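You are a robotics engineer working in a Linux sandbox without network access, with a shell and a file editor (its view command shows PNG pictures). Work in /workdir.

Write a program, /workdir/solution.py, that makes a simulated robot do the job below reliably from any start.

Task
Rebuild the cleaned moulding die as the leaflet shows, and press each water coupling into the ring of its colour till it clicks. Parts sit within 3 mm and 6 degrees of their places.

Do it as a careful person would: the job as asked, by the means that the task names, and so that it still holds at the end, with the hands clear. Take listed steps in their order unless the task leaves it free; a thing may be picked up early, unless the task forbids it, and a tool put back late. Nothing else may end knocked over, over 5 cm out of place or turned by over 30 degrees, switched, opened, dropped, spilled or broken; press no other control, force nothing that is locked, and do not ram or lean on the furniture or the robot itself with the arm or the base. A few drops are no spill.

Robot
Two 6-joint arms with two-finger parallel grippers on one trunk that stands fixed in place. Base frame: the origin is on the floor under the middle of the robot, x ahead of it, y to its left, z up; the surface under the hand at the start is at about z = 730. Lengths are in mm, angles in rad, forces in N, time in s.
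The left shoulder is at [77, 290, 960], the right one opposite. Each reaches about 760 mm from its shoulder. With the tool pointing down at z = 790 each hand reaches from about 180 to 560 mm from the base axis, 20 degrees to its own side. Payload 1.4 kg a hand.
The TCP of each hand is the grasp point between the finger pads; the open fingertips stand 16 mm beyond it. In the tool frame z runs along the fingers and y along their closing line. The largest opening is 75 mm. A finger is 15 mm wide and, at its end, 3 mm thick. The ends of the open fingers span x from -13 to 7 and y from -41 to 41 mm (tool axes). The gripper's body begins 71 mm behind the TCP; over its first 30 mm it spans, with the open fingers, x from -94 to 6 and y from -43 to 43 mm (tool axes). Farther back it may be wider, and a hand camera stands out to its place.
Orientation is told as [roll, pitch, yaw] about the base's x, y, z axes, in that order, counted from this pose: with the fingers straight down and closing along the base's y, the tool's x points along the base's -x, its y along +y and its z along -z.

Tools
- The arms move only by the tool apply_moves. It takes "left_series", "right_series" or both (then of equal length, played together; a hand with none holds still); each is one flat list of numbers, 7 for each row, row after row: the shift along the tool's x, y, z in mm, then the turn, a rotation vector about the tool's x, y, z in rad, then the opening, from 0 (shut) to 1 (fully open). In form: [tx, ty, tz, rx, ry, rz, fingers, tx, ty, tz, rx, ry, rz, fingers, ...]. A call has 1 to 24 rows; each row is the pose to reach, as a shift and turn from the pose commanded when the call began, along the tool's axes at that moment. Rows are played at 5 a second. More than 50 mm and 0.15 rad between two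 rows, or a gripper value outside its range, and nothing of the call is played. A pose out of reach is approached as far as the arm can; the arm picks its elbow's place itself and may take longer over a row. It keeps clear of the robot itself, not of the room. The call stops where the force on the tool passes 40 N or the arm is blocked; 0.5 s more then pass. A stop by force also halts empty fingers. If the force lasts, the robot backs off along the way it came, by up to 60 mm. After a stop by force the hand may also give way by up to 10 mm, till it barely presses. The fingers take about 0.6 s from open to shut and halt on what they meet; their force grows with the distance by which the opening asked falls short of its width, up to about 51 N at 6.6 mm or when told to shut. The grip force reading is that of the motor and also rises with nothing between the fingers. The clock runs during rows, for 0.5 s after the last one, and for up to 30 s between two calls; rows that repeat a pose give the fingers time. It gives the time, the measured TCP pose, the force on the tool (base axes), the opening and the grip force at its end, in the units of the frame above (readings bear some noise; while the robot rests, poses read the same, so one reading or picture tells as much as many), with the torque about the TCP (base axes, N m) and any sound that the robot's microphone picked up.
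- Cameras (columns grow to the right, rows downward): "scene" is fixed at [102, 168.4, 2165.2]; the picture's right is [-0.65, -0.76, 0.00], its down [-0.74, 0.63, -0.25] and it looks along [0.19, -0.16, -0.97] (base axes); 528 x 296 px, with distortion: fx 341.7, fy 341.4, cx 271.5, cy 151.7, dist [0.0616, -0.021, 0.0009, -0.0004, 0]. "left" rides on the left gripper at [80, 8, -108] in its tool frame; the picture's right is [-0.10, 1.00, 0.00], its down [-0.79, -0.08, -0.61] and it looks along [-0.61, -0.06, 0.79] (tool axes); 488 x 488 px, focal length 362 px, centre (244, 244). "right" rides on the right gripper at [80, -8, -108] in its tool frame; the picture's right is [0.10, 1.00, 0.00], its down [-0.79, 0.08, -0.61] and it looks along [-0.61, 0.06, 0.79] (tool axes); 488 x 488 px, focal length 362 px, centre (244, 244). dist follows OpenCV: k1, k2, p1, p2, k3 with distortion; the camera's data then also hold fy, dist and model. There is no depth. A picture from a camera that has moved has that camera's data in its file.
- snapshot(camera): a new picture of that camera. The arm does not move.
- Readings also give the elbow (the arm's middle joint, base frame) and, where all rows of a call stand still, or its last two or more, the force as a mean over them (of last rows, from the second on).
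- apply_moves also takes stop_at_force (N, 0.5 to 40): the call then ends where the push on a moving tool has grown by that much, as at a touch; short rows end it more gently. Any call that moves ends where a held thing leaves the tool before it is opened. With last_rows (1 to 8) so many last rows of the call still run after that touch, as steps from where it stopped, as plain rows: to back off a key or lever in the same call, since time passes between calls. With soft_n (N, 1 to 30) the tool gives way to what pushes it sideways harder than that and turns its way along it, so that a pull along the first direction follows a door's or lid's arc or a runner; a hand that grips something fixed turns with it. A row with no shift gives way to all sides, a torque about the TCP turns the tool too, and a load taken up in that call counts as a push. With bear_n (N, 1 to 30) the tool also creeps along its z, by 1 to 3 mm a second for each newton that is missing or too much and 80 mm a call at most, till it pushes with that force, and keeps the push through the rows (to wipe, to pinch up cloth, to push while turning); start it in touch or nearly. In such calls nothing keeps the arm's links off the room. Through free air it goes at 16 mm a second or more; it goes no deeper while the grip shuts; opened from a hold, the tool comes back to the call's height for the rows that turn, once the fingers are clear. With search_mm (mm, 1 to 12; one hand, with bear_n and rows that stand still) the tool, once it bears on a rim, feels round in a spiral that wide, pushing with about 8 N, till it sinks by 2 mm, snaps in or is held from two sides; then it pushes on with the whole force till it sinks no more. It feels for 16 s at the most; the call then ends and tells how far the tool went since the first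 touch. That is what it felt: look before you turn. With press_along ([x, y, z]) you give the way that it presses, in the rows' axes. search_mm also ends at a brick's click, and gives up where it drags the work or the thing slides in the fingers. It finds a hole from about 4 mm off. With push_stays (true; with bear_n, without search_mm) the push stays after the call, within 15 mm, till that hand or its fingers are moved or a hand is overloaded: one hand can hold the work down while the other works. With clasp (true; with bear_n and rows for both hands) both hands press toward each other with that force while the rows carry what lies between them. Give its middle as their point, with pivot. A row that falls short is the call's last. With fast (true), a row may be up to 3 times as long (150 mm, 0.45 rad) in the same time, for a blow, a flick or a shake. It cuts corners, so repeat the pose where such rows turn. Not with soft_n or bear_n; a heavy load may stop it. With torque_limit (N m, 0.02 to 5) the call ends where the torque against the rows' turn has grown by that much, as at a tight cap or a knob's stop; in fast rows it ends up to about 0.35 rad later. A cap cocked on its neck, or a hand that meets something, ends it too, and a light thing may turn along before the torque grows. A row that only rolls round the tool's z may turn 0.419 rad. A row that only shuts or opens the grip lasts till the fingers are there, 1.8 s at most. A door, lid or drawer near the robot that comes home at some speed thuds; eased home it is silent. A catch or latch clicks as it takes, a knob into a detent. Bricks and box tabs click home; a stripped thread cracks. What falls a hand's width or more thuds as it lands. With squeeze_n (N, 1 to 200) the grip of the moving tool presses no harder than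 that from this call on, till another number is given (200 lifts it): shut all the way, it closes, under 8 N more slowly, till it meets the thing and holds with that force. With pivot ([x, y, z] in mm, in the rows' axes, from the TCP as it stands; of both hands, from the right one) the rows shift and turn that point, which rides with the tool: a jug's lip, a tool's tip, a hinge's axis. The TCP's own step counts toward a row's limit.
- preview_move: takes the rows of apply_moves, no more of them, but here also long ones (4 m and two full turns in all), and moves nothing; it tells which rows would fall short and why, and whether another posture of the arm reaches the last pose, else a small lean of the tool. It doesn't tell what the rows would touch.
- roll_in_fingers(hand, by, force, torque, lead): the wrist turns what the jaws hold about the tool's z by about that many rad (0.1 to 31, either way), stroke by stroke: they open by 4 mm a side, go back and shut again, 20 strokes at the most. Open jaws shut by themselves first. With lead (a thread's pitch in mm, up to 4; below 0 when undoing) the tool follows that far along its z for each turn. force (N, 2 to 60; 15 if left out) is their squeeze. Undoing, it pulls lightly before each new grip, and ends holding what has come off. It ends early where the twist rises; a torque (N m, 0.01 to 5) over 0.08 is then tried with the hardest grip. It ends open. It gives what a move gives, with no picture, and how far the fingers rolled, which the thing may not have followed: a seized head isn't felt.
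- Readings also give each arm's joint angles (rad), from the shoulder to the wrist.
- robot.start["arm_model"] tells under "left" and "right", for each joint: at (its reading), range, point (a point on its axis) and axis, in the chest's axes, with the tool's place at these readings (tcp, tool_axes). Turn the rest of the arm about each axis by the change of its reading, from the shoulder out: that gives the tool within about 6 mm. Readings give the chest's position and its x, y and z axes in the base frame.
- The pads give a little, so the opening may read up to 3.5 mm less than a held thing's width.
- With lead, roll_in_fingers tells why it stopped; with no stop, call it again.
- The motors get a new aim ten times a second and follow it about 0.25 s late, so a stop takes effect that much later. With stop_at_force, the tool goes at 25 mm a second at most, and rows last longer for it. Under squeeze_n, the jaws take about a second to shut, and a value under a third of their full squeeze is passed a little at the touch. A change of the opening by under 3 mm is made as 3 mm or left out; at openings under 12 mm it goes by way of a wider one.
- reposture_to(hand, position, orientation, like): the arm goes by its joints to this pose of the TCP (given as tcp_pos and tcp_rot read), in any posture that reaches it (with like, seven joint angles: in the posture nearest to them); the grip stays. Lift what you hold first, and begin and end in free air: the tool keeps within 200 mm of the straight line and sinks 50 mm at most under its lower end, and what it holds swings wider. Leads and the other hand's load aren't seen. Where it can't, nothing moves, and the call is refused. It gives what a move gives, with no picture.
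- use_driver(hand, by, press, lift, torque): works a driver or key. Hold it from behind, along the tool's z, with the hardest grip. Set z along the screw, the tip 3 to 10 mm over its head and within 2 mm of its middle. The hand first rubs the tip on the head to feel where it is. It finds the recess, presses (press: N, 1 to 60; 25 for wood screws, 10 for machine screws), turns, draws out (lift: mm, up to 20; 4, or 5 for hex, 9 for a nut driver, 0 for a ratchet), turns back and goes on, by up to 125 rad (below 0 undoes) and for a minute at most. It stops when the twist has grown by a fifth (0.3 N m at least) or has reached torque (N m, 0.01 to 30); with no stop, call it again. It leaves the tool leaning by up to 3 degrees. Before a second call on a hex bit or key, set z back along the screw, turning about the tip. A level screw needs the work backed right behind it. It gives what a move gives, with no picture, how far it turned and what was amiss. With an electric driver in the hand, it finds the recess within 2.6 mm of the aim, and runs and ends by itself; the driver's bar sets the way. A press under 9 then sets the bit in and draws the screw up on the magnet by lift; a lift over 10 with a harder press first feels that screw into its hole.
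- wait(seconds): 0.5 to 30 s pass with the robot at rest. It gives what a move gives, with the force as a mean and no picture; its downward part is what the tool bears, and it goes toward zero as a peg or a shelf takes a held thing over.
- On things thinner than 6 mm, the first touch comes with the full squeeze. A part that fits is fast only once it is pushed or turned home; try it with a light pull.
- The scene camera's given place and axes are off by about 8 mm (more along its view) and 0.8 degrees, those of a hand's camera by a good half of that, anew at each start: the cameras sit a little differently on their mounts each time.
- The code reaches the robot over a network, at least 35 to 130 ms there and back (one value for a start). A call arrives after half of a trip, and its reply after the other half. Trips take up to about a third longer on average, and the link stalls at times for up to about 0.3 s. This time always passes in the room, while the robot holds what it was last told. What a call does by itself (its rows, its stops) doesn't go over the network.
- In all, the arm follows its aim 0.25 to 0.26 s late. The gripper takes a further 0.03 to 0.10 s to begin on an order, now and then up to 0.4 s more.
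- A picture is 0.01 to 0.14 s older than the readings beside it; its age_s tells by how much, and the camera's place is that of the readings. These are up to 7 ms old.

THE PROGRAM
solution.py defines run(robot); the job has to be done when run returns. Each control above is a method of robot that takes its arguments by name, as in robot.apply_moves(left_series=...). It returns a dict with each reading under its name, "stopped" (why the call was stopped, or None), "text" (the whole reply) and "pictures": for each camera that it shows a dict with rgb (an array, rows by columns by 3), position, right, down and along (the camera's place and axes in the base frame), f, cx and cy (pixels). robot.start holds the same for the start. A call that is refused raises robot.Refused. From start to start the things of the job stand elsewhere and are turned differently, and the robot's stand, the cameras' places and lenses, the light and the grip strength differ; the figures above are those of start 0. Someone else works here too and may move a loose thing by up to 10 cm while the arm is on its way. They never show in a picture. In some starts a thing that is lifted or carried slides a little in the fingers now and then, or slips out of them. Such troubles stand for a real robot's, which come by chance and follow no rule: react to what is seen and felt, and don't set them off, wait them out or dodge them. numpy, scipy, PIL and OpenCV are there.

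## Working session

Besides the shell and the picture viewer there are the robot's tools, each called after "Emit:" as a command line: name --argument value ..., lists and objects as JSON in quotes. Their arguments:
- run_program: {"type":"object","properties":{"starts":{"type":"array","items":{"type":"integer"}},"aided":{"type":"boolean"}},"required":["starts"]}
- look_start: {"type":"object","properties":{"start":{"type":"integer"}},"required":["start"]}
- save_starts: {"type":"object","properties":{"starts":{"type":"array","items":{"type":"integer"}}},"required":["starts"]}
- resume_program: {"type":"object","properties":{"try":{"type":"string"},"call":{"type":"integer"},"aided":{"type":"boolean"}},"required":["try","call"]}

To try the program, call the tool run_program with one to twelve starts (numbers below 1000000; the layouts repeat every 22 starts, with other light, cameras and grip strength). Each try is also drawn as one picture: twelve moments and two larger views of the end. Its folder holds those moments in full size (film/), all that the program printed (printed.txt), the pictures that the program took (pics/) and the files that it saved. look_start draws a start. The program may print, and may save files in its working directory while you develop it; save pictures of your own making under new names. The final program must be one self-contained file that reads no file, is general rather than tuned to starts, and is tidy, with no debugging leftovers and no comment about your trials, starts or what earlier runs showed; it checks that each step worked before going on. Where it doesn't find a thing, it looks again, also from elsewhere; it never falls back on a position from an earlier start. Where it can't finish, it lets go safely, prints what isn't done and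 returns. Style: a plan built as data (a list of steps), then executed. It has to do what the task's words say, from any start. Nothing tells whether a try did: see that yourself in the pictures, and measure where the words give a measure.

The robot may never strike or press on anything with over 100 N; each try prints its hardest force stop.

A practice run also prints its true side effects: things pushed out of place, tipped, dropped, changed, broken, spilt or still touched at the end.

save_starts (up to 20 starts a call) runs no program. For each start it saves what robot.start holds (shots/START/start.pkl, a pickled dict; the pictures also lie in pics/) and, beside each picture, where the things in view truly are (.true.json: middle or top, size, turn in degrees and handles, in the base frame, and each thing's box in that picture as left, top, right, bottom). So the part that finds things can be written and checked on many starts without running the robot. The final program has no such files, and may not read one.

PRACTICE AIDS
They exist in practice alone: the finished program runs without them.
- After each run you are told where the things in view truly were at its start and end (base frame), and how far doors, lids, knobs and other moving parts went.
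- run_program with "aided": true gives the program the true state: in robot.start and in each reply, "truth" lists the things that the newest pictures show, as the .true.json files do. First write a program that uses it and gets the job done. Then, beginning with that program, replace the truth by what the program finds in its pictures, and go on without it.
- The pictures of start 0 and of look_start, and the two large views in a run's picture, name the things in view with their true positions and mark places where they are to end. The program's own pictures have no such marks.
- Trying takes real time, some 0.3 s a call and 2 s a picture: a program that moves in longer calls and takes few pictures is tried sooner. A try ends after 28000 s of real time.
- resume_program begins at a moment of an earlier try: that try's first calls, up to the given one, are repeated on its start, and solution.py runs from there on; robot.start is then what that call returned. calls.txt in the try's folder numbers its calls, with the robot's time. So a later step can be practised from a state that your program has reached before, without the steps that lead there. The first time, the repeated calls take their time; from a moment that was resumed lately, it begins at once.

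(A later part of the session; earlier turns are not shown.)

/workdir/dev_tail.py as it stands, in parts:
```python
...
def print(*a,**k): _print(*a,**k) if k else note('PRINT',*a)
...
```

```bash
cd /workdir; cat > drops.py <<'E'
import sys,re,glob
for f in sorted(glob.glob(f'runs/{sys.argv[1]}*/log.txt')):
    out=[];cur=None
    for l in open(f):
        m=re.match(r'\[(\d+) \d+s\] *(.*)',l)
        if not m: continue
        c,t=m[1],m[2]
        if t.startswith('STEP'): cur=dict(n=t.split()[1],c=c,d=0,real=0,s=0,k=0,nm=0,tr=0)
        elif cur is None: continue
        elif t.startswith('INJECT'): cur['d']+=1
        elif t.startswith('TEXT') and 'left the tool' in t or 'hand is empty' in t: cur['real']+=1
        elif t.startswith('SEARCHED'): cur['s']+=1
        elif t.startswith('took True'): cur['k']+=1
        elif t.startswith('NO MOVE'): cur['nm']+=1
        elif t.startswith('PRINT') and 'left the tool' not in t: cur['tr']+=1
        elif t.startswith('RESULT'):
            if cur['d'] or cur['s'] or 'False' in t: out.append(f"{cur['n']}@{cur['c']}:d{cur['d']}"+(f"+{cur['real']}" if cur['real'] else '')+f"s{cur['s']}k{cur['k']}"+(f"t{cur['tr']}" if cur['tr'] else '')+(f"n{cur['nm']}" if cur['nm'] else '')+('' if 'True' in t else 'FAIL'))
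    print(f.split('/')[1][4:],*out)
E
python3 drops.py 027; X='align|settled|took|crept|grip |fit |enter|brought|bear|RESULT True|snap|PREVIEW|left the tool'; grep -h "NO MOVE\|LOST" runs/027*/log.txt | cut -c1-150 | head -40
```

```text
start22 0@150:d1s2k2n1 2@415:d1s1k1 6@591:d1s1k1 10@786:d0s2k2 12@981:d0s1k4t1 14@1315:d1s2k5t1 15@1599:d2s2k4 18@1885:d1s3k1n3FAIL 19@2156:d1s1k2
start24 0@146:d1s1k2 2@279:d1s1k2 5@457:d1s1k1 11@758:d0+1s1k2 12@852:d4+1s6k7 15@1575:d0s2k0n3FAIL 17@1844:d1s1k2 18@1936:d3s4k4n1 19@2236:d1s1k4
start25 1@194:d1+1s2k3 2@332:d1+2s3k6t1 3@613:d0s1k1 4@690:d0s1k1 7@878:d3s3k4 10@1244:d1s2k1 14@1558:d6s6k10 15@2061:d4s4k7 16@2429:d0+1s1k2 17@2524:d2s2k4 18@2726:d3s4k8n1 19@3190:d0s1k3t1
start26 1@190:d1+1s2k3 2@330:d1s1k3 3@463:d0+1s1k2 5@593:d1s2k5 6@853:d2+1s3k3 8@1064:d0s2k0n3FAIL 9@1297:d1+2s3k11FAIL
start30 1@219:d1s3k1n3FAIL 4@621:d4+1s9k14t18n2FAIL 5@1824:d0s4k3t4
start31 1@198:d1s1k2 3@334:d2+1s3k3 4@505:d0s1k3t4 5@668:d0s2k0n3FAIL 7@948:d1s1k2 8@1064:d1s1k3 11@1296:d4+1s5k5 12@1580:d1s1k4 13@1781:d3s3k7 15@2351:d0s1k3 17@2619:d1s1k1
start33 1@192:d1s1k2 5@405:d1s3k1n3FAIL 6@716:d1s1k1 9@921:d2s2k3 14@1441:d1s1k5t2 15@1825:d1s1k4 17@2109:d1s1k2 19@2256:d3s3k7
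start34 1@200:d1s3k1n3FAIL 3@545:d2s2k3 4@707:d0s2k0n3FAIL 5@946:d0s2k0n3FAIL 7@1230:d3s6k12t14n3FAIL 8@3110:d0s2k0n3FAIL
[203 293s]  LOST [('copper insert', [0.0, 61.0, 6.0], 24)]
[203 293s]  NO MOVE []
[1085 1615s]  LOST [('blue water coupling', [-127.0, 153.0, -26.0], 90)]
[1915 2968s]  LOST [('thick guide pillar', [-35.0, -34.0, 17.0], 75)]
[1915 2968s]  NO MOVE []
[2033 3144s]  LOST [('thick guide pillar', [-35.0, -34.0, 17.0], 75)]
[2033 3144s]  NO MOVE []
[2156 3340s]  LOST [('thick guide pillar', [-35.0, -34.0, 17.0], 75)]
[2156 3340s]  NO MOVE []
[903 1394s]  LOST []
[946 1469s]  LOST []
[1001 1561s]  LOST []
[1067 1662s]  LOST []
[1125 1760s]  LOST []
[1188 1872s]  LOST []
[1575 2446s]  NO MOVE []
[1691 2621s]  LOST []
[1691 2621s]  NO MOVE []
[1805 2805s]  LOST []
[1805 2805s]  NO MOVE []
[1899 2977s]  LOST []
[1989 3128s]  LOST []
[2044 3228s]  LOST []
[2079 3299s]  LOST [('thick guide pillar', [-57.0, 53.0, 36.0], 0)]
[2079 3299s]  NO MOVE []
[2196 3478s]  LOST []
[2290 3643s]  LOST []
[2753 4388s]  LOST [('thick guide pillar', [40.0, 23.0, 12.0], 93)]
[2753 4388s]  NO MOVE []
[971 1566s]  LOST []
[1024 1656s]  LOST []
[1064 1725s]  NO MOVE []
[1180 1892s]  LOST []
[1180 1892s]  NO MOVE []
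[1297 2077s]  LOST []
[1297 2077s]  NO MOVE []
[1353 2208s]  LOST []
[1401 2322s]  LOST []
[1466 2459s]  LOST []
[269 388s]  LOST [('steel insert', [1.0, 0.0, 6.0], 24)]
```

```bash
cd /workdir; ls; wc -l src/*.py; cat mk.sh; cat dev_tail.py
```

```text
__pycache__
an10.py
an11.py
an12.py
an13.py
an14.py
an15.py
an16.py
an17.py
an2.py
an3.py
an4.py
an5.py
an6.py
an7.py
an8.py
an9.py
cache
cal0.txt
calib_run.py
dev_tail.py
drops.py
dv.py
e1.py
e2.py
e3.py
e4.py
e5.py
e6.py
ed.py
evald.py
exp1.py
exp2.py
exp3.py
exp4.py
exp5.py
exp6.py
exp7.py
fing.py
fing2.py
fitgen.py
lay.py
lg.py
meanpics.pkl
mk.sh
mounts.pkl
o1
o2
old
p1
p2
pics
probe.py
prof.py
prof2.py
pv.py
recal.py
recs.py
runs
shots
sig.txt
solution.py
src
start0
survey_run.py
t1.py
t10.py
t11.py
t12.py
t13.py
t14.py
t15.py
t16.py
t17.py
t18.py
t19.py
t2.py
t20.py
t21.py
t22.py
t3.py
t4.py
t5.py
t6.py
t7.py
t8.py
t9.py
tl.py
top.txt
tries.py
truth.pkl
truthfit.py
v
   107 src/a_geom.py
   151 src/b_arm.py
   230 src/c_solids.py
    62 src/d_bench.py
    37 src/d_parts.py
    66 src/e_hand.py
   178 src/f_view.py
    59 src/g_fit.py
   124 src/g_votes.py
   180 src/g_wsearch.py
   279 src/h_arm.py
    45 src/i_look.py
   218 src/j_grips.py
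   143 src/k_bench.py
   410 src/l_job.py
  2289 total
#!/bin/sh
# [LIMIT=secs] [EXP=file] mk.sh 'ONLY list|{start:list}' 'RESUME path'
cd /workdir; { cat src/[a-w]_*.py; echo; echo "ONLY=${1:-None};RESUME=${2:-None};LIMIT=${LIMIT:-2700}"; cat sig.txt dev_tail.py $EXP; } > solution.py; python3 -m py_compile solution.py && (python3 -m pyflakes solution.py 2>/dev/null | head)


# ===== dev tail
import pickle,time,glob,traceback,re
GOON=True
np.set_printoptions(precision=1,suppress=True,linewidth=200,formatter=dict(float=lambda x:f'{x:.1f}'))
LOG=open('log.txt','w');SHEET=[];TRUTH={};RECS=[];ST=dict(call=0,t=0,pic=0,tag='',job=None,step=0,truth=None);T0=time.time()
_print=print
def print(*a,**k): _print(*a,**k) if k else note('PRINT',*a)
def note(*a): print(f"[{ST['call']} {ST['t']:.0f}s]",*a,file=LOG,flush=True)
class Spy:
    def __init__(s,r): s.r=r;s.start=r.start;s.Refused=r.Refused
    def __getattr__(s,n):
        def f(**k):
            if time.time()-T0>LIMIT: raise TimeoutError('LIMIT')
            if n=='apply_moves' and ST.get('drop') is not None:
                (key,rows),=k.items();rows=np.reshape(rows,(-1,7));j=ST['drop'];ST['drop']=None if rows[0,6]>0 else j-len(rows)
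                if ST['drop'] is not None and j<len(rows):
                    arm=ST['job'].active;ST['drop']=None;rows=np.vstack([rows,rows[-1],rows[-1]])[:j+3][:24];rows[j:,6]=(arm.gap+9)/75;ST['call']+=1;r=s.r.apply_moves(**{key:rows.ravel().tolist()})
                    note('INJECT');return dict(r,stopped='the held thing left the tool',text='left the tool')
            ST['call']+=1;r=getattr(s.r,n)(**k);ST['t']=r.get('time',ST['t'])
            if n=='snapshot' and k['camera']!='scene': ST['pic']=ST['call'];ST['truth']=r.get('truth');TRUTH.update({(t['name'],*np.round(np.array(t['centre'][:2])/6)):dict(t,call=ST['call']) for t in r.get('truth') or []})
            t=r['text']
            if n=='preview_move':
                if 'fall short' in t: note('PREVIEW',t[:260].replace('\n',' '))
            elif r.get('stopped') or re.search('heard|reach|crack',t): note('TEXT',n,r.get('stopped'),'|',' '.join(l for l in t.split('\n') if not re.match('(left|right)_|chest|time',l))[:300])
            ST['last']=r if n!='preview_move' and n!='snapshot' else ST.get('last')
            return r
        return f
def _crop(v,c,size,k):
    z=unit(c-v.eye);x=unit(cross(z,v.camera[:3,1]));y=cross(z,x);t=(np.arange(int(size*k))-size*k/2)/k
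    im=cv2.remap(v.rgb,v.project(c+t[None,:,None]*x+t[:,None,None]*y).astype(np.float32),None,cv2.INTER_CUBIC)
    return (255*(im/255.)**.7).astype(np.uint8),lambda Q:np.c_[(d:=(Q-v.eye)*(norm(c-v.eye)/((Q-v.eye)@z))[:,None])@x,d@y]*k+size*k/2
def shot(thing,view,text):
    size=max(60,2.6*thing.shape.reach);im,to=_crop(view,thing.middle,size,160/size);im=cv2.resize(im,(160,160))
    for p in np.rint(to(thing.outline(view.eye)[0][::2])).astype(int):
        if 0<=p[0]<160 and 0<=p[1]<160: im[p[1],p[0]]=(0,255,0)
    cv2.putText(im,text,(2,11),0,.38,(255,255,0));SHEET.append(im)
def wrapf(owner,name,after=None,before=None):
    f=owner[name] if isinstance(owner,dict) else getattr(owner,name)
    def g(*a,**k):
        b=before(*a,**k) if before else None
        r=f(*a,**k)
        if after: after(r,b,*a,**k)
        return r
    if isinstance(owner,dict): owner[name]=g
    else: setattr(owner,name,g)
def die_at():
    d=np.mean([inv(a.cal.foot(a.cal.x))[:2,3] for a in ST['job'].arms],0);return np.r_[np.round((d-[28,20])/50)*50+[28,20],773]
def versus(name,pose):
    T=[(norm(np.array(t['centre'])-die_at()-pose[:3,3]),i) for i,t in enumerate(ST['truth'] or []) if t['name']==name]
    if not T: return ''
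    t=ST['truth'][min(T)[1]];e=pose[:3,3]-(np.array(t['centre'])-die_at());h=unit(-ST['job'].active.tool[:3,0]*[1,1,0])
    return f"ERR {np.array([e@h,e@cross(EZ,h),e[2]])} tilt {np.degrees(np.arccos(np.clip(pose[2,2],-1,1))):.0f}/{t['tilt']}"
def _bf(r,b,thing,view,*a):
    name=next(n for n,s in SHAPES.items() if s is thing.shape);W=ST['job'].active.tool@r[0] if ST['tag']=='hand' else r[0]
    d=difference(r[0],thing.pose);note('  fit',ST['tag'],'pic',ST['pic'],f'share {r[1]:.2f}','d',d[:3],np.degrees(d[3:]),'at',r[0][:3,3],versus(name,W));shot(Thing(thing.shape,r[0]),view,f"{ST['pic']} {ST['tag']} {r[1]:.2f}")
    RECS.append(dict(tag=ST['tag'],pic=ST['pic'],camera=view.camera,prior=thing.pose,fit=r[0],share=r[1],name=next(n for n,s in SHAPES.items() if s is thing.shape),side=ST['job'].active.side,gap=ST['job'].active.gap,mount=ST['job'].active.cal.mount(),truth=ST['truth'],tool=ST['job'].active.tool,die=die_at()))
wrapf(globals(),'two_fits',lambda r,*a:_bf((r[1] if r[1][1]>max(r[0][1]+.15,.62) else r[0]) if ST['tag']=='hand' else max(r,key=lambda f:f[1]),*a))
for _o,_n,_t in ((Bench,'confirm','see'),(Load,'measure','hand')): wrapf(_o,_n,before=lambda *a,_t=_t,**k:ST.update(tag=_t))
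wrapf(Bench,'align',lambda r,b,s,v,rough,bl:ST['job'].explored and note('  align',rough,r[0],'moved',apply(v.camera@inv(b),g:=v.ground([244,200],0) if v.eye[2]>40 else v.eye)-g),lambda s,v,*a:v.camera)
wrapf(Arm,'creep',lambda r,b,s,tool,p,*a,**k:note('  crept',*a,*k,'to',tool[:3,3],r,'miss',s.miss(p),'calls',ST['call']-b,'F',s.reading('wrist_force')),lambda *a,**k:ST['call'])
wrapf(Arm,'grip',lambda r,b,s,o,*a,**k:note('  grip',round(o,1),'gap',s.gap,'N',s.reading('grip_force'),'miss',s.miss(TIPS) if hasattr(s,'miss') else ''))
wrapf(Arm,'settle',lambda r,b,s,tool,p:note('  settled',s.miss(p),'calls',ST['call']-b),lambda *a,**k:ST['call'])
wrapf(Arm,'bear',lambda r,b,s,f,*a:f<0 and note('  bear',round(f,1),'miss',s.miss(s.point),'F',s.reading('wrist_force')))
wrapf(Job,'lift',lambda r,b,s,arm,load:r or note('  STUCK'))
wrapf(Arm,'go',lambda r,*a,**k:r or note('  NO ROUTE',a[2][:3,3]))
wrapf(Job,'enter',lambda r,b,s,arm,load,tool,place:note('  enter','tip xy off',(apply(arm.tool,load.tip)-apply(tool,load.tip))[:2],'depth',round(place.mouth-apply(arm.tool,load.tip)[2],1),'F',arm.reading('wrist_force')))
wrapf(Job,'take',lambda r,*a:note(' took',bool(r)),lambda s,m:note(' TAKE',m.part.name,m.part.middle,f"up{m.part.pose[2,2]:.2f} {m.arm.side} risk {m.risk:.2f} lean {np.arcsin(-m.tool[2,0]):+.2f} roll {m.tool[2,1]:+.2f} w{m.width:.0f}+{m.play:.0f} held",m.held[:3,3],'->',m.place.pose[:3,3],round(m.place.pose[2,2])))
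wrapf(Job,'bring',lambda r,b,s,arm,load,place:note('  brought',r[0].pose[:3,3],f'lean {np.arcsin(-r[1][2,0]):+.2f}','early',round((r[1]@load.held)[2,3]-r[0].pose[2,3],1)))
wrapf(Job,'search_near',lambda r,b,s,arm,lost,*_:note(' SEARCHED',lost.name,lost.middle,'new',[(p.name,p.middle.round(1).tolist(),round(float(p.pose[2,2]),2),round(float(p.merit),2)) for p in s.bench.loose if p not in b],'missing',s.bench.missing()),lambda s,*a:list(s.bench.loose))
RNG=np.random.default_rng();DROP=0.3
wrapf(Job,'take',lambda r,*a:ST.update(drop=int(RNG.integers(12,48)) if r and RNG.random()<DROP else None))
wrapf(Job,'put',None,None);wrapf(Job,'bring',lambda *a:ST.update(drop=None))
def _lost(r,b,s,*a):
    m=s.bench.missing()
    if m: note(' LOST',[(t['name'],(np.array(t['centre'])-die_at()).tolist(),t['tilt']) for t in s.arms[0].robot.snapshot(camera='scene').get('truth') or [] if t['name'] in m and all(norm(p.middle-np.array(t['centre'])+die_at())>6 for p in s.bench.parts())])
wrapf(Job,'search_near',_lost);wrapf(Job,'search_all',_lost);wrapf(Job,'search_all',lambda r,b,s:note(' SEARCHED ALL missing',s.bench.missing()))
wrapf(Job,'next_move',lambda r,b,s,name,seat:r or (note(' NO MOVE',[(p.middle.round(1).tolist(),p.pose[:3,2].round(2).tolist()) for p in s.bench.loose if p.name==name]),pickle.dump(dump(s),open(f"nomove{ST['call']}.pkl",'wb'))))
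def _ep(r,b,s,wanted,hints=()):
    T=lambda L:[(t.name,t.pose,2*t.shape.half) for t in L];job=ST['job']
    pickle.dump(dict(views=[dict(png=cv2.imencode('.png',np.asarray(v.rgb))[1],camera=v.camera,free=cv2.imencode('.png',v.free)[1],gain=v.lens.gain,f=v.lens.f) for v in s.views],wanted=wanted,hints=T(hints),furn=T(job.bench.furniture),parts=T(job.bench.parts()),
        low=s.votes.low[:2],high=s.votes.low[:2]+(s.votes.size[:2]-1)*2,found=T(r),truth=dict(TRUTH),die=die_at()),open(f"ep{ST['call']}.pkl",'wb'))
wrapf(Search,'find',_ep)
def dump(job):
    T=lambda L:[(t.name,t.pose,2*t.shape.half) for t in L];b=job.bench
    return dict(step=ST['step'],call=ST['call'],t=ST['t'],loose=T(b.loose),fitted=T(b.fitted),furn=T(b.furniture),active=job.active and job.active.side,start={k:v for k,v in ST['start'].items()},
        arms=[dict(cal={k:v for k,v in vars(a.cal).items() if k!='chain'},gain=a.lens.gain,**{k:v for k,v in vars(a).items() if k not in('robot','cal','chain','lens','reply')}) for a in job.arms])
def restore(robot,c):
    now=robot.start;robot.start=c['start'];ST['start']=c['start'];job=Job(robot);b=job.bench;b.furniture=[Thing(Box(z,'any'),p,n) for n,p,z in c['furn']];b.ground=b.ground.plus(b.furniture)
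    b.loose,b.fitted=([Thing(SHAPES[n],p,n) for n,p,z in c[k]] for k in('loose','fitted'));job.explored=True;job.active=None
    for a,d in zip(job.arms,c['arms']):
        d=dict(d);vars(a.cal).update(d.pop('cal'));a.lens.gain=d.pop('gain');d.pop('lags',0);vars(a).update(d);a.reply=now if 'left_tcp_pos' in now else robot.wait(seconds=.5)
        if a.side==c['active']: job.active=a
    ST.update(step=c['step'],call=c['call']);return job
def run(robot):
    ST['id']=SIG.get(tuple(np.round(robot.start['right_tcp_pos'],1))) if 'right_tcp_pos' in robot.start else None;only=ONLY.get(ST['id'],ONLY.get('else')) if isinstance(ONLY,dict) else ONLY
    robot=Spy(robot);res=[]
    try:
        if RESUME: job=ST['job']=restore(robot,pickle.load(open(RESUME,'rb')))
        else:
            ST['start']=dict(robot.start);job=ST['job']=Job(robot);job.survey()
            note('found',len(job.bench.loose),[(p.name,p.middle.round().tolist(),round(float(p.merit),2)) for p in job.bench.loose if p.merit<.66],'real',round(time.time()-T0))
        for i,step in enumerate(PLAN):
            if i<ST['step'] or only and i not in only: continue
            ST['step']=i;pickle.dump(dump(job),open(f"ck{i}_{ST['call']}.pkl",'wb'));note('STEP',i,step.name,step.x,step.y,'real',round(time.time()-T0))
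            d=job.fit(step);res.append('+' if d else f'[{i}]');note('RESULT',d)
            if not d and not GOON: break
        job.park()
    except Exception:
        note(traceback.format_exc());_print(traceback.format_exc()[-400:])
    _print(''.join(res),'real',round(time.time()-T0),'cpu',round(time.process_time()),'MB',__import__('resource').getrusage(0).ru_maxrss//1024)
    S=SHEET+[np.zeros((160,160,3),np.uint8)]*(-len(SHEET)%10)
    for k in range(0,len(S),60): cv2.imwrite(f'sheet{k//60}.jpg',np.vstack([np.hstack(S[i:i+10]) for i in range(k,min(k+60,len(S)),10)])[...,::-1])
    pickle.dump(RECS,open('recs.pkl','wb'))
```

```bash
cd /workdir; cat src/l_job.py
```

```text
# -------------------------------------------------------------------- the job

@dataclass(frozen=True)
class Step:
    """A part goes depth mm deep into the hole at (x, y), whose mouth is at the given height."""

    name: str
    x: float
    y: float
    depth: float
    mouth: float = 0.0
    click: bool = False


PLAN = [*(Step(f"{metal} insert", 0, y, 16) for metal, y in (("copper", 60), ("steel", 0), ("brass", -60))),
        *(Step("short core pin", -12, y, 15, 14) for y in (-60, 0, 60)),
        *(Step("tall core pin", 12, y, 15, 14) for y in (-60, 0, 60)),
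        *(Step("lock block", 0, y, 15) for y in (108, -108)),
        Step("sprue bush", -54, 0, 18),
        *(Step(f"{colour} water coupling", x, y, 12, click=True) for colour, x, y in RINGS),
        *(Step("thick guide pillar" if r > 8 else "guide pillar", x, y, 20) for x, y, r in PILLAR_HOLES)]

# Views of the die that calibrate an arm: distance, heading, lean and roll of the hand.
FIRST_LOOKS = [(400, 0.3, 0.3, 0), (300, 1.1, 0.1, 0.25), (280, 0.5, 0.55, 0), (290, -0.8, 0.1, -0.3),
               (270, -0.5, 0.5, 0.3), (280, 0.2, -0.15, 0), (280, 1.0, 0.3, -0.35)]
NEAR_CORNER, FAR_CORNER = (250, 540), (320, 640)       # of the regions in which parts are sought
TIPS = np.array([1.0, 0, 10])


def unexplored():
    """Heights that allow for anything on the bench and for the leaflet behind it."""
    x, y = Heights.grid()
    leaflet = np.minimum(TABLE + (x - 115) * 1.96, 230) * (np.abs(y) < 330)
    return Heights(np.maximum(45, leaflet).astype(np.float32))


class Job:
    def __init__(self, robot):
        self.base = frame(p=[-428, -20, TABLE - BENCH_HEIGHT])
        self.arms = [Arm(robot, side, self.base) for side in ("left", "right")]
        self.bench, self.active, self.views = Bench([step.name for step in PLAN]), self.arms[1], []
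        self.explored, self.fast = False, False

    # Getting about

    def heights(self, without=None):
        return self.bench.heights(without) if self.explored else unexplored()

    def park(self):
        arm = self.active
        if arm:
            self.go(arm, arm.cal.base @ frame(tool_axes(0.5 * arm.sign, 0.1), [280, 470 * arm.sign, 930]))
        self.active = None

    def go(self, arm, tool, opening=OPENING):
        """Moves an empty hand to a frame, with the other arm out of its way; False if no way is found."""
        if self.active is not arm:
            self.park()
        self.active = arm
        return arm.go(tool, self.heights(), opening, swept_points(max(opening, arm.gap), arm.cal.mount()))

    # Looking

    def calibrate(self, arm):
        """Learns from pictures of the die where the arm and its camera truly are."""
        arm.cal.base, views, target = self.base, [], 15 * arm.sign * EY
        for distance, heading, lean, roll in FIRST_LOOKS * 2:
            if len(arm.cal.samples) == len(FIRST_LOOKS):
                break
            tools = viewpoints(arm, target, distance + steps(-40, 40, 40), self.heights(), steps(-0.2, 0.6, 0.1),
                               [roll * arm.sign], 30 if views else 45)
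            wanted = tool_axes(arm.radial(target) + heading * arm.sign, lean, roll * arm.sign)
            unlike = norm(turn_of(tools[:, :3, :3] @ wanted.T))
            unlike += np.abs(norm(apply(tools, arm.cal.mount()[:3, 3]) - target) - distance) / 200
            if not any(self.go(arm, tool) for tool in tools[np.argsort(unlike)[:4]]):
                continue
            view = arm.look()
            guess, covariance = view.camera, find_die(view)
            if covariance is None:
                continue
            if not self.views + views:
                error, spot = view.camera @ inv(guess), view.ground(view.lens.centre, 0)
                arm.cal.base = (frame(turn(turn_of(error[:3, :3]) * EZ), spot)
                                @ frame(p=-apply(inv(error), spot) * [1, 1, 0]) @ self.base)
            arm.cal.learn(*view.readings, view.camera, covariance)
            views.append(view)
        if len(views) < 4:
            raise Trouble(f"the {arm.side} camera does not find the die")
        fingers = View(np.mean([view.rgb for view in views], 0), arm.lens, arm.cal.mount(), np.full(arm.lens.size, 255, np.uint8))
        covariance = align_camera(fingers, finger_outline(), (8, 5, 3, 2, 2), (3, 0.01))[2]
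        arm.cal.learn_mount(fingers.camera, covariance)
        self.base = arm.cal.foot(arm.cal.x)
        return views

    def look_over(self, arm, x, y, count, distances):
        """Pictures of the bench at these spots, from many sides."""
        spots = np.c_[x, y, 0 * x]
        spots[:, 2] = self.bench.ground.at(spots) + 10
        tools = viewpoints(arm, spots[::len(spots) // 35 + 1], distances, self.heights())
        return [self.bench.look(arm) for tool in tour(arm, tools, spots, self.bench.heights(), count) if self.go(arm, tool)]

    def look_over_side(self, arm, corner, count):
        x, y = combinations(np.arange(-220, corner[0] - 35, 30), np.arange(-30, corner[1] - 20, 30) * arm.sign)
        beside = (np.abs(x) > 80) | (np.abs(y) > 130) | self.explored
        return self.look_over(arm, x[beside], y[beside], count, [270, 340])

    def survey(self):
        """Calibrates both arms and finds all the parts."""
        for arm in self.arms:
            views = self.calibrate(arm)
            views += self.look_over_side(arm, NEAR_CORNER, 12)
            arm.cal.local = np.eye(4)
            for view in views:
                view.camera = arm.cal.tool(*view.readings) @ arm.cal.mount()
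                self.bench.align(view, False, self.bench.things())
            balance(views)
            self.views += views
        bench = self.bench
        bench.furniture = find_furniture(self.views)
        bench.ground = bench.ground.plus(bench.furniture)
        bench.search(self.views, [TABLE_FRONT, -NEAR_CORNER[1]], NEAR_CORNER)
        self.explored, self.views = True, []

    def search_near(self, arm, lost, place=None):
        """Looks afresh round a part that is not as it should be, and finds again what is missing."""
        bench, spot, reach = self.bench, lost.middle[:2], 130
        x, y = combinations(*[c + steps(-reach, reach, 26) for c in spot])
        near = (np.hypot(x - spot[0], y - spot[1]) < reach) & (x > TABLE_FRONT) & (x < 260)
        views = self.look_over(arm, x[near], y[near], 6, [220, 290])
        views += self.look_over(arm, *[c + steps(-12, 12, 12) for c in spot], 3, [160, 200])
        bench.loose.remove(lost)
        known, hints = list(bench.loose), [lost] + ([Thing(lost.shape, place.pose, lost.name)] if place else [])
        bench.search(views, np.maximum(spot - reach - 20, [TABLE_FRONT, -620]), spot + reach + 20, hints)
        for part in bench.loose:
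            part.examined |= part not in known and norm(part.middle[:2] - spot) < 15

    def search_all(self):
        """Looks over the whole bench again, as far as the arms reach."""
        views = [view for arm in self.arms for view in self.look_over_side(arm, FAR_CORNER, 15)]
        self.bench.search(views, [TABLE_FRONT, -FAR_CORNER[1]], FAR_CORNER)

    # Carrying

    def clear_above(self, tool, direction, least, points, without=None):
        """The nearest frame back along a direction at which points of the tool can shake without touching anything."""
        tools = shifted(tool, steps(least, least + 90, 3)[:, None] * direction)
        clear = self.heights(without).grown(6).headroom(apply(tools, points)) > 9
        return tools[clear.argmax() if clear.any() else -1]

    def let_go(self, arm, opening):
        """Opens the fingers and draws the hand up."""
        with contextlib.suppress(Trouble):
            arm.relax()
        with contextlib.suppress(Trouble):
            arm.grip(opening)
            arm.slide(self.clear_above(arm.aim, way_out(arm.aim), 25, hand_points(opening, arm.cal.mount())), 6)

    def take(self, move):
        """Grips a part; None if it turns out not to be as the move assumes."""
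        part, arm, before = move.part, move.arm, move.part.pose
        opening = min(move.width + 2 * move.play, OPENING)
        hover = self.clear_above(move.tool, way_out(move.tool), 25, hand_points(opening, arm.cal.mount()))
        if not self.go(arm, hover, opening):
            return None
        view = self.bench.look(arm)
        if not self.bench.confirm(part, view) or not self.bench.confirm_turn(part, view):
            self.search_near(arm, part)
            return None
        if norm(difference(part.pose, before) * [1, 1, 1, 20, 20, 20]) > 3.5:
            return None
        hover, tool = part.pose @ inv(before) @ np.array([hover, move.tool])
        arm.settle(hover, TIPS)
        if not arm.approach(tool, TIPS, 2.2, way_out(tool)) or arm.miss(TIPS)[2] < -4.5:
            raise Trouble(f"something is in the way at the {part.name}")
        for _ in range(3):
            if arm.miss(TIPS)[2] < -0.8:
                arm.creep(tool, TIPS)
        shift = apply(inv(arm.tool), part.middle) - move.held[:3, 3]
        load = Load(arm, part, shifted(move.held, shift * [1, 0, 1]), move.width)
        arm.grip(0)
        if not -4.5 < arm.gap - move.width < 2.5:
            raise Trouble(f"the grip on the {part.name} is not as it should be")
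        arm.point = load.held[:3, 3]
        return load

    def lift(self, arm, load):
        """Lifts a part clear of what is round it; False if it does not follow a light pull."""
        arm.bear(weight(load.part.shape))
        start, clear = arm.tool, self.clear_above(arm.aim, EZ, 0, load.points, load.part)
        for rise in (12, 22):
            if clear[2, 3] - start[2, 3] > 8 and arm.tool[2, 3] - start[2, 3] < 5:
                arm.slide(shifted(start, rise * EZ), 4)
        if arm.miss(arm.point)[2] > 15:
            return False
        arm.slide(shifted(clear, max(arm.aim[2, 3] - clear[2, 3], 0) * EZ), 6)
        return True

    def choose_put(self, arm, load, places, room, inertia):
        """The place and the tool's frame there that suit the way a part is held; it may be let go early."""
        grips, options = Grips([load.held], [load.width], [0]), [(np.inf, None, None)]
        for place in places:
            heights = [0] if place.click else [0, 1.5, 3, 5, 8] if place.depth else [0, 1.5, 3]
            i, early = combinations(np.arange(len(place.poses)), heights)
            poses = shifted(place.poses[i], early[:, None] * EZ)
            tools = poses @ inv(load.held)
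            risks = rate(arm, poses, grips, room)[0][:, 0] + place.putting(grips)[i, 0] + 0.12 * early
            risks += inertia * np.abs(arm.cal.joints(tools) - arm.posture).max(1)
            options.append((risks.min(), place, tools[risks.argmin()]))
        return min(options, key=lambda option: option[0])[1:]

    def bring(self, arm, load, place):
        """Brings a part to rest just above a place, or else above any free one: (the place, the tool's frame there)."""
        room, part, looked, settled = self.bench.room(load.part), load.part, False, False
        for tries_left in range(7, -1, -1):
            place, tool = self.choose_put(arm, load, [place] if place else [], room, 1.5 if looked else 0.15)
            if not place:
                place, tool = self.choose_put(arm, load, stages(part.shape, self.bench.parts(part)), room, 0.15)
            if not place:
                break
            hover = self.clear_above(tool, EZ, place.depth + 13, load.points, part)
            off = difference(hover, arm.tool)
            if looked and (norm(off[:2]) < 5 and norm(off[3:]) < 0.08 or not tries_left):
                if not settled:
                    arm.settle(hover, load.tip)
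                if settled or not place.tight or not tries_left:
                    return place, tool
                settled = True
            elif looked and norm(off[:2]) < 15 and norm(off[3:]) < 0.2:
                arm.slide(shifted(hover, max(arm.aim[2, 3] - hover[2, 3], 0) * EZ))
                settled = False
            elif arm.go(shifted(hover, max(70 - (hover @ arm.cal.mount())[2, 3], 0) * EZ), self.heights(part), 0, load.points):
                looked, settled = True, False
            else:
                looked = False
                continue
            load.measure(self.bench.look(arm, load))
        raise Trouble(f"there is no place for the {part.name} as it is held")

    def enter(self, arm, load, tool, place):
        """Lowers a part into a tight hole; as long as it lands on the rim, it tries the likeliest spot that is left."""
        def lowered(depth):
            return shifted(tool, [*spot, place.mouth - depth - bottom[2]])

        def reached():
            return place.mouth - apply(arm.tool, load.tip)[2]

        def caught(at):
            return 0.85 * np.exp(-(norm(spots - at[..., None, :]) / 1.3) ** 4)

        bottom, light = apply(tool, load.tip), arm.force
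        spots = np.column_stack(combinations(*[steps(-3.5, 3.5, 0.5)] * 2))
        sight_line = unit((bottom - apply(tool, arm.cal.mount()[:3, 3]))[:2])
        odds = (1 + (spots ** 2).sum(1) - 0.5 * (spots @ sight_line) ** 2) ** -2.5
        for _ in range(8):
            spot = spots[(caught(spots) @ odds).argmax()]
            if not arm.approach(lowered(-1.5), load.tip, 1.6):
                break
            arm.slide(lowered(8), 2)
            if reached() < 4.5:
                arm.bear(light - 2.5, 3)
            if reached() > 4.5:
                full = place.mouth - bottom[2]
                arm.slide(lowered(full + 1), 3, light)
                if reached() < full - 1.5:
                    arm.bear(light - 4, 4)
                return
            odds *= 1 - caught((apply(arm.tool, load.tip) - bottom)[:2])
            arm.slide(lowered(-11), 5, light)
        raise Trouble(f"the {load.part.name} does not go in")

    def press(self, arm, load):
        """Pushes straight down, harder and harder, till it clicks."""
        clicks = arm.clicks
        with contextlib.suppress(Stopped):
            for force in (6, 11, *range(14, 33, 2)):
                if arm.clicks == clicks:
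                    arm.bear(-force)
            arm.bear(0.0, 6)
        if arm.clicks == clicks:
            raise Trouble(f"the {load.part.name} does not click")
        self.fast = True

    def put(self, arm, load, place):
        """Puts a part down; the place that it went to."""
        place, tool = self.bring(arm, load, place)
        if place.tight:
            self.enter(arm, load, tool, place)
        else:
            arm.creep(tool, load.tip)
        if place.click:
            self.press(arm, load)
        load.part.pose = frame((place.pose if place.slack else tool @ load.held)[:3, :3], place.pose[:3, 3])
        load.part.wobble = 0.06 if place.slack else 0.012
        return place

    def deliver(self, arm, load, place):
        """Takes a gripped part to a place, or to a free one if that fails; None if it is left anywhere else."""
        for place in [place] * 2 + [None] * 2:
            try:
                if self.lift(arm, load):
                    return self.put(arm, load, place)
                self.fast = True
                return None
            except Dropped:
                raise
            except Trouble as trouble:
                print(trouble)
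        arm.creep(shifted(arm.aim, -self.heights(load.part).headroom(apply(arm.tool, load.points)) * EZ), load.tip)
        return None

    def carry(self, move):
        """Makes one move of a part, and then sees where the part is."""
        part, arm, load, place = move.part, move.arm, None, None
        try:
            load = self.take(move)
            if not load:
                return
            place = self.deliver(arm, load, move.place)
        except Trouble as trouble:
            print(trouble)
            arm.failed += [] if load else [move.tool]
        if load and not place:
            part.pose = arm.tool @ load.held
        self.let_go(arm, move.width + (10 if load else 2 * move.play))
        if not place or not self.bench.confirm(part, self.bench.look(arm), place):
            self.search_near(arm, part, place or load and move.place)

    # The steps

    def seat(self, step):
        """The place at which a step's part belongs; a pin's hole is where its insert has come to lie."""
        shape, spot = SHAPES[step.name], np.array([step.x, step.y, step.mouth], float)
        for part in self.bench.fitted:
            for x, y, _ in getattr(part.shape, "holes", ()):
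                off = apply(part.pose, [x, y, part.shape.half[2]]) - spot
                spot += np.clip(off, -0.5, 0.5) * [0.6, 0.6, 0] * (norm(off) < 5)
        return Place(shape, frame(p=spot + (shape.half[2] - step.depth) * EZ), step.depth, click=step.click)

    def choose_move(self, parts, seat):
        """The first move of whichever part is easiest to bring to a seat, or None."""
        bench, moves = self.bench, []
        for staged in (False, True):
            for part in parts:
                between = stages(part.shape, bench.parts(part)) if staged else []
                moves.append(first_move(self.arms, part, [seat], between, bench.room(part)))
            if any(move and move.risk < 1.7 for move in moves):
                break
        return min(filter(None, moves), key=lambda move: move.risk, default=None)

    def make_room(self, part):
        """A move that puts aside a neighbour which makes picking a part risky, or None."""
        def risk(*without):
            return min(picks_of(self.arms, part, bench.room(part, *without))[0].min(), 9.0)

        bench = self.bench
        near = [other for other in bench.loose if other is not part and norm(other.middle - part.middle) < 150]
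        now = risk()
        if now < 1.5 or now < risk(*near) + 1.2:
            return None
        for other in sorted(near, key=lambda other: risk(other) + norm(other.middle - part.middle) / 200):
            places = [place for place in stages(other.shape, bench.parts(other))
                      if not over_die(place.pose[:3, 3]) and norm(place.pose[:3, 3] - part.middle) > 120
                      and place.pose[2, 2] > other.pose[2, 2] - 0.5]
            move = first_move(self.arms, other, places, [], bench.room(other)) if places else None
            if move and move.risk < now + 0.5:
                return move
        return None

    def next_move(self, name, seat):
        """What to do next to get a part of this name to a seat; one that is on the die already comes first."""
        parts = [part for part in self.bench.loose if part.name == name]
        on_die = [part for part in parts if over_die(part.middle)]
        move = self.choose_move(on_die, seat) or self.choose_move([part for part in parts if part not in on_die], seat)
        asides = (self.make_room(part) for part in ([move.part] if move else parts))
        return next(filter(None, asides), move)

    def fit(self, step):
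        """Carries out one step; whether its part is seen in its place."""
        bench, seat, searches = self.bench, self.seat(step), 0
        for arm in self.arms:
            arm.refused, arm.failed = [], []
        for _ in range(18):
            move, self.fast = self.next_move(step.name, seat), False
            if move:
                self.carry(move)
            elif searches < 2:
                searches += 1
                self.search_all()
            else:
                break
            if (self.fast or not step.click) and bench.accept(step.name, seat):
                return True
        return False


def run(robot):
    job, to_do = Job(robot), list(PLAN)
    try:
        job.survey()
        while to_do and job.fit(to_do[0]):
            to_do.pop(0)
    except (Trouble, robot.Refused) as trouble:
        print(trouble)
    job.park()
    for step in to_do:
        print(f"not done: the {step.name} at ({step.x}, {step.y}) on the die")
    if not to_do:
        print("done: every part is seen in its place, and every coupling has clicked")
```

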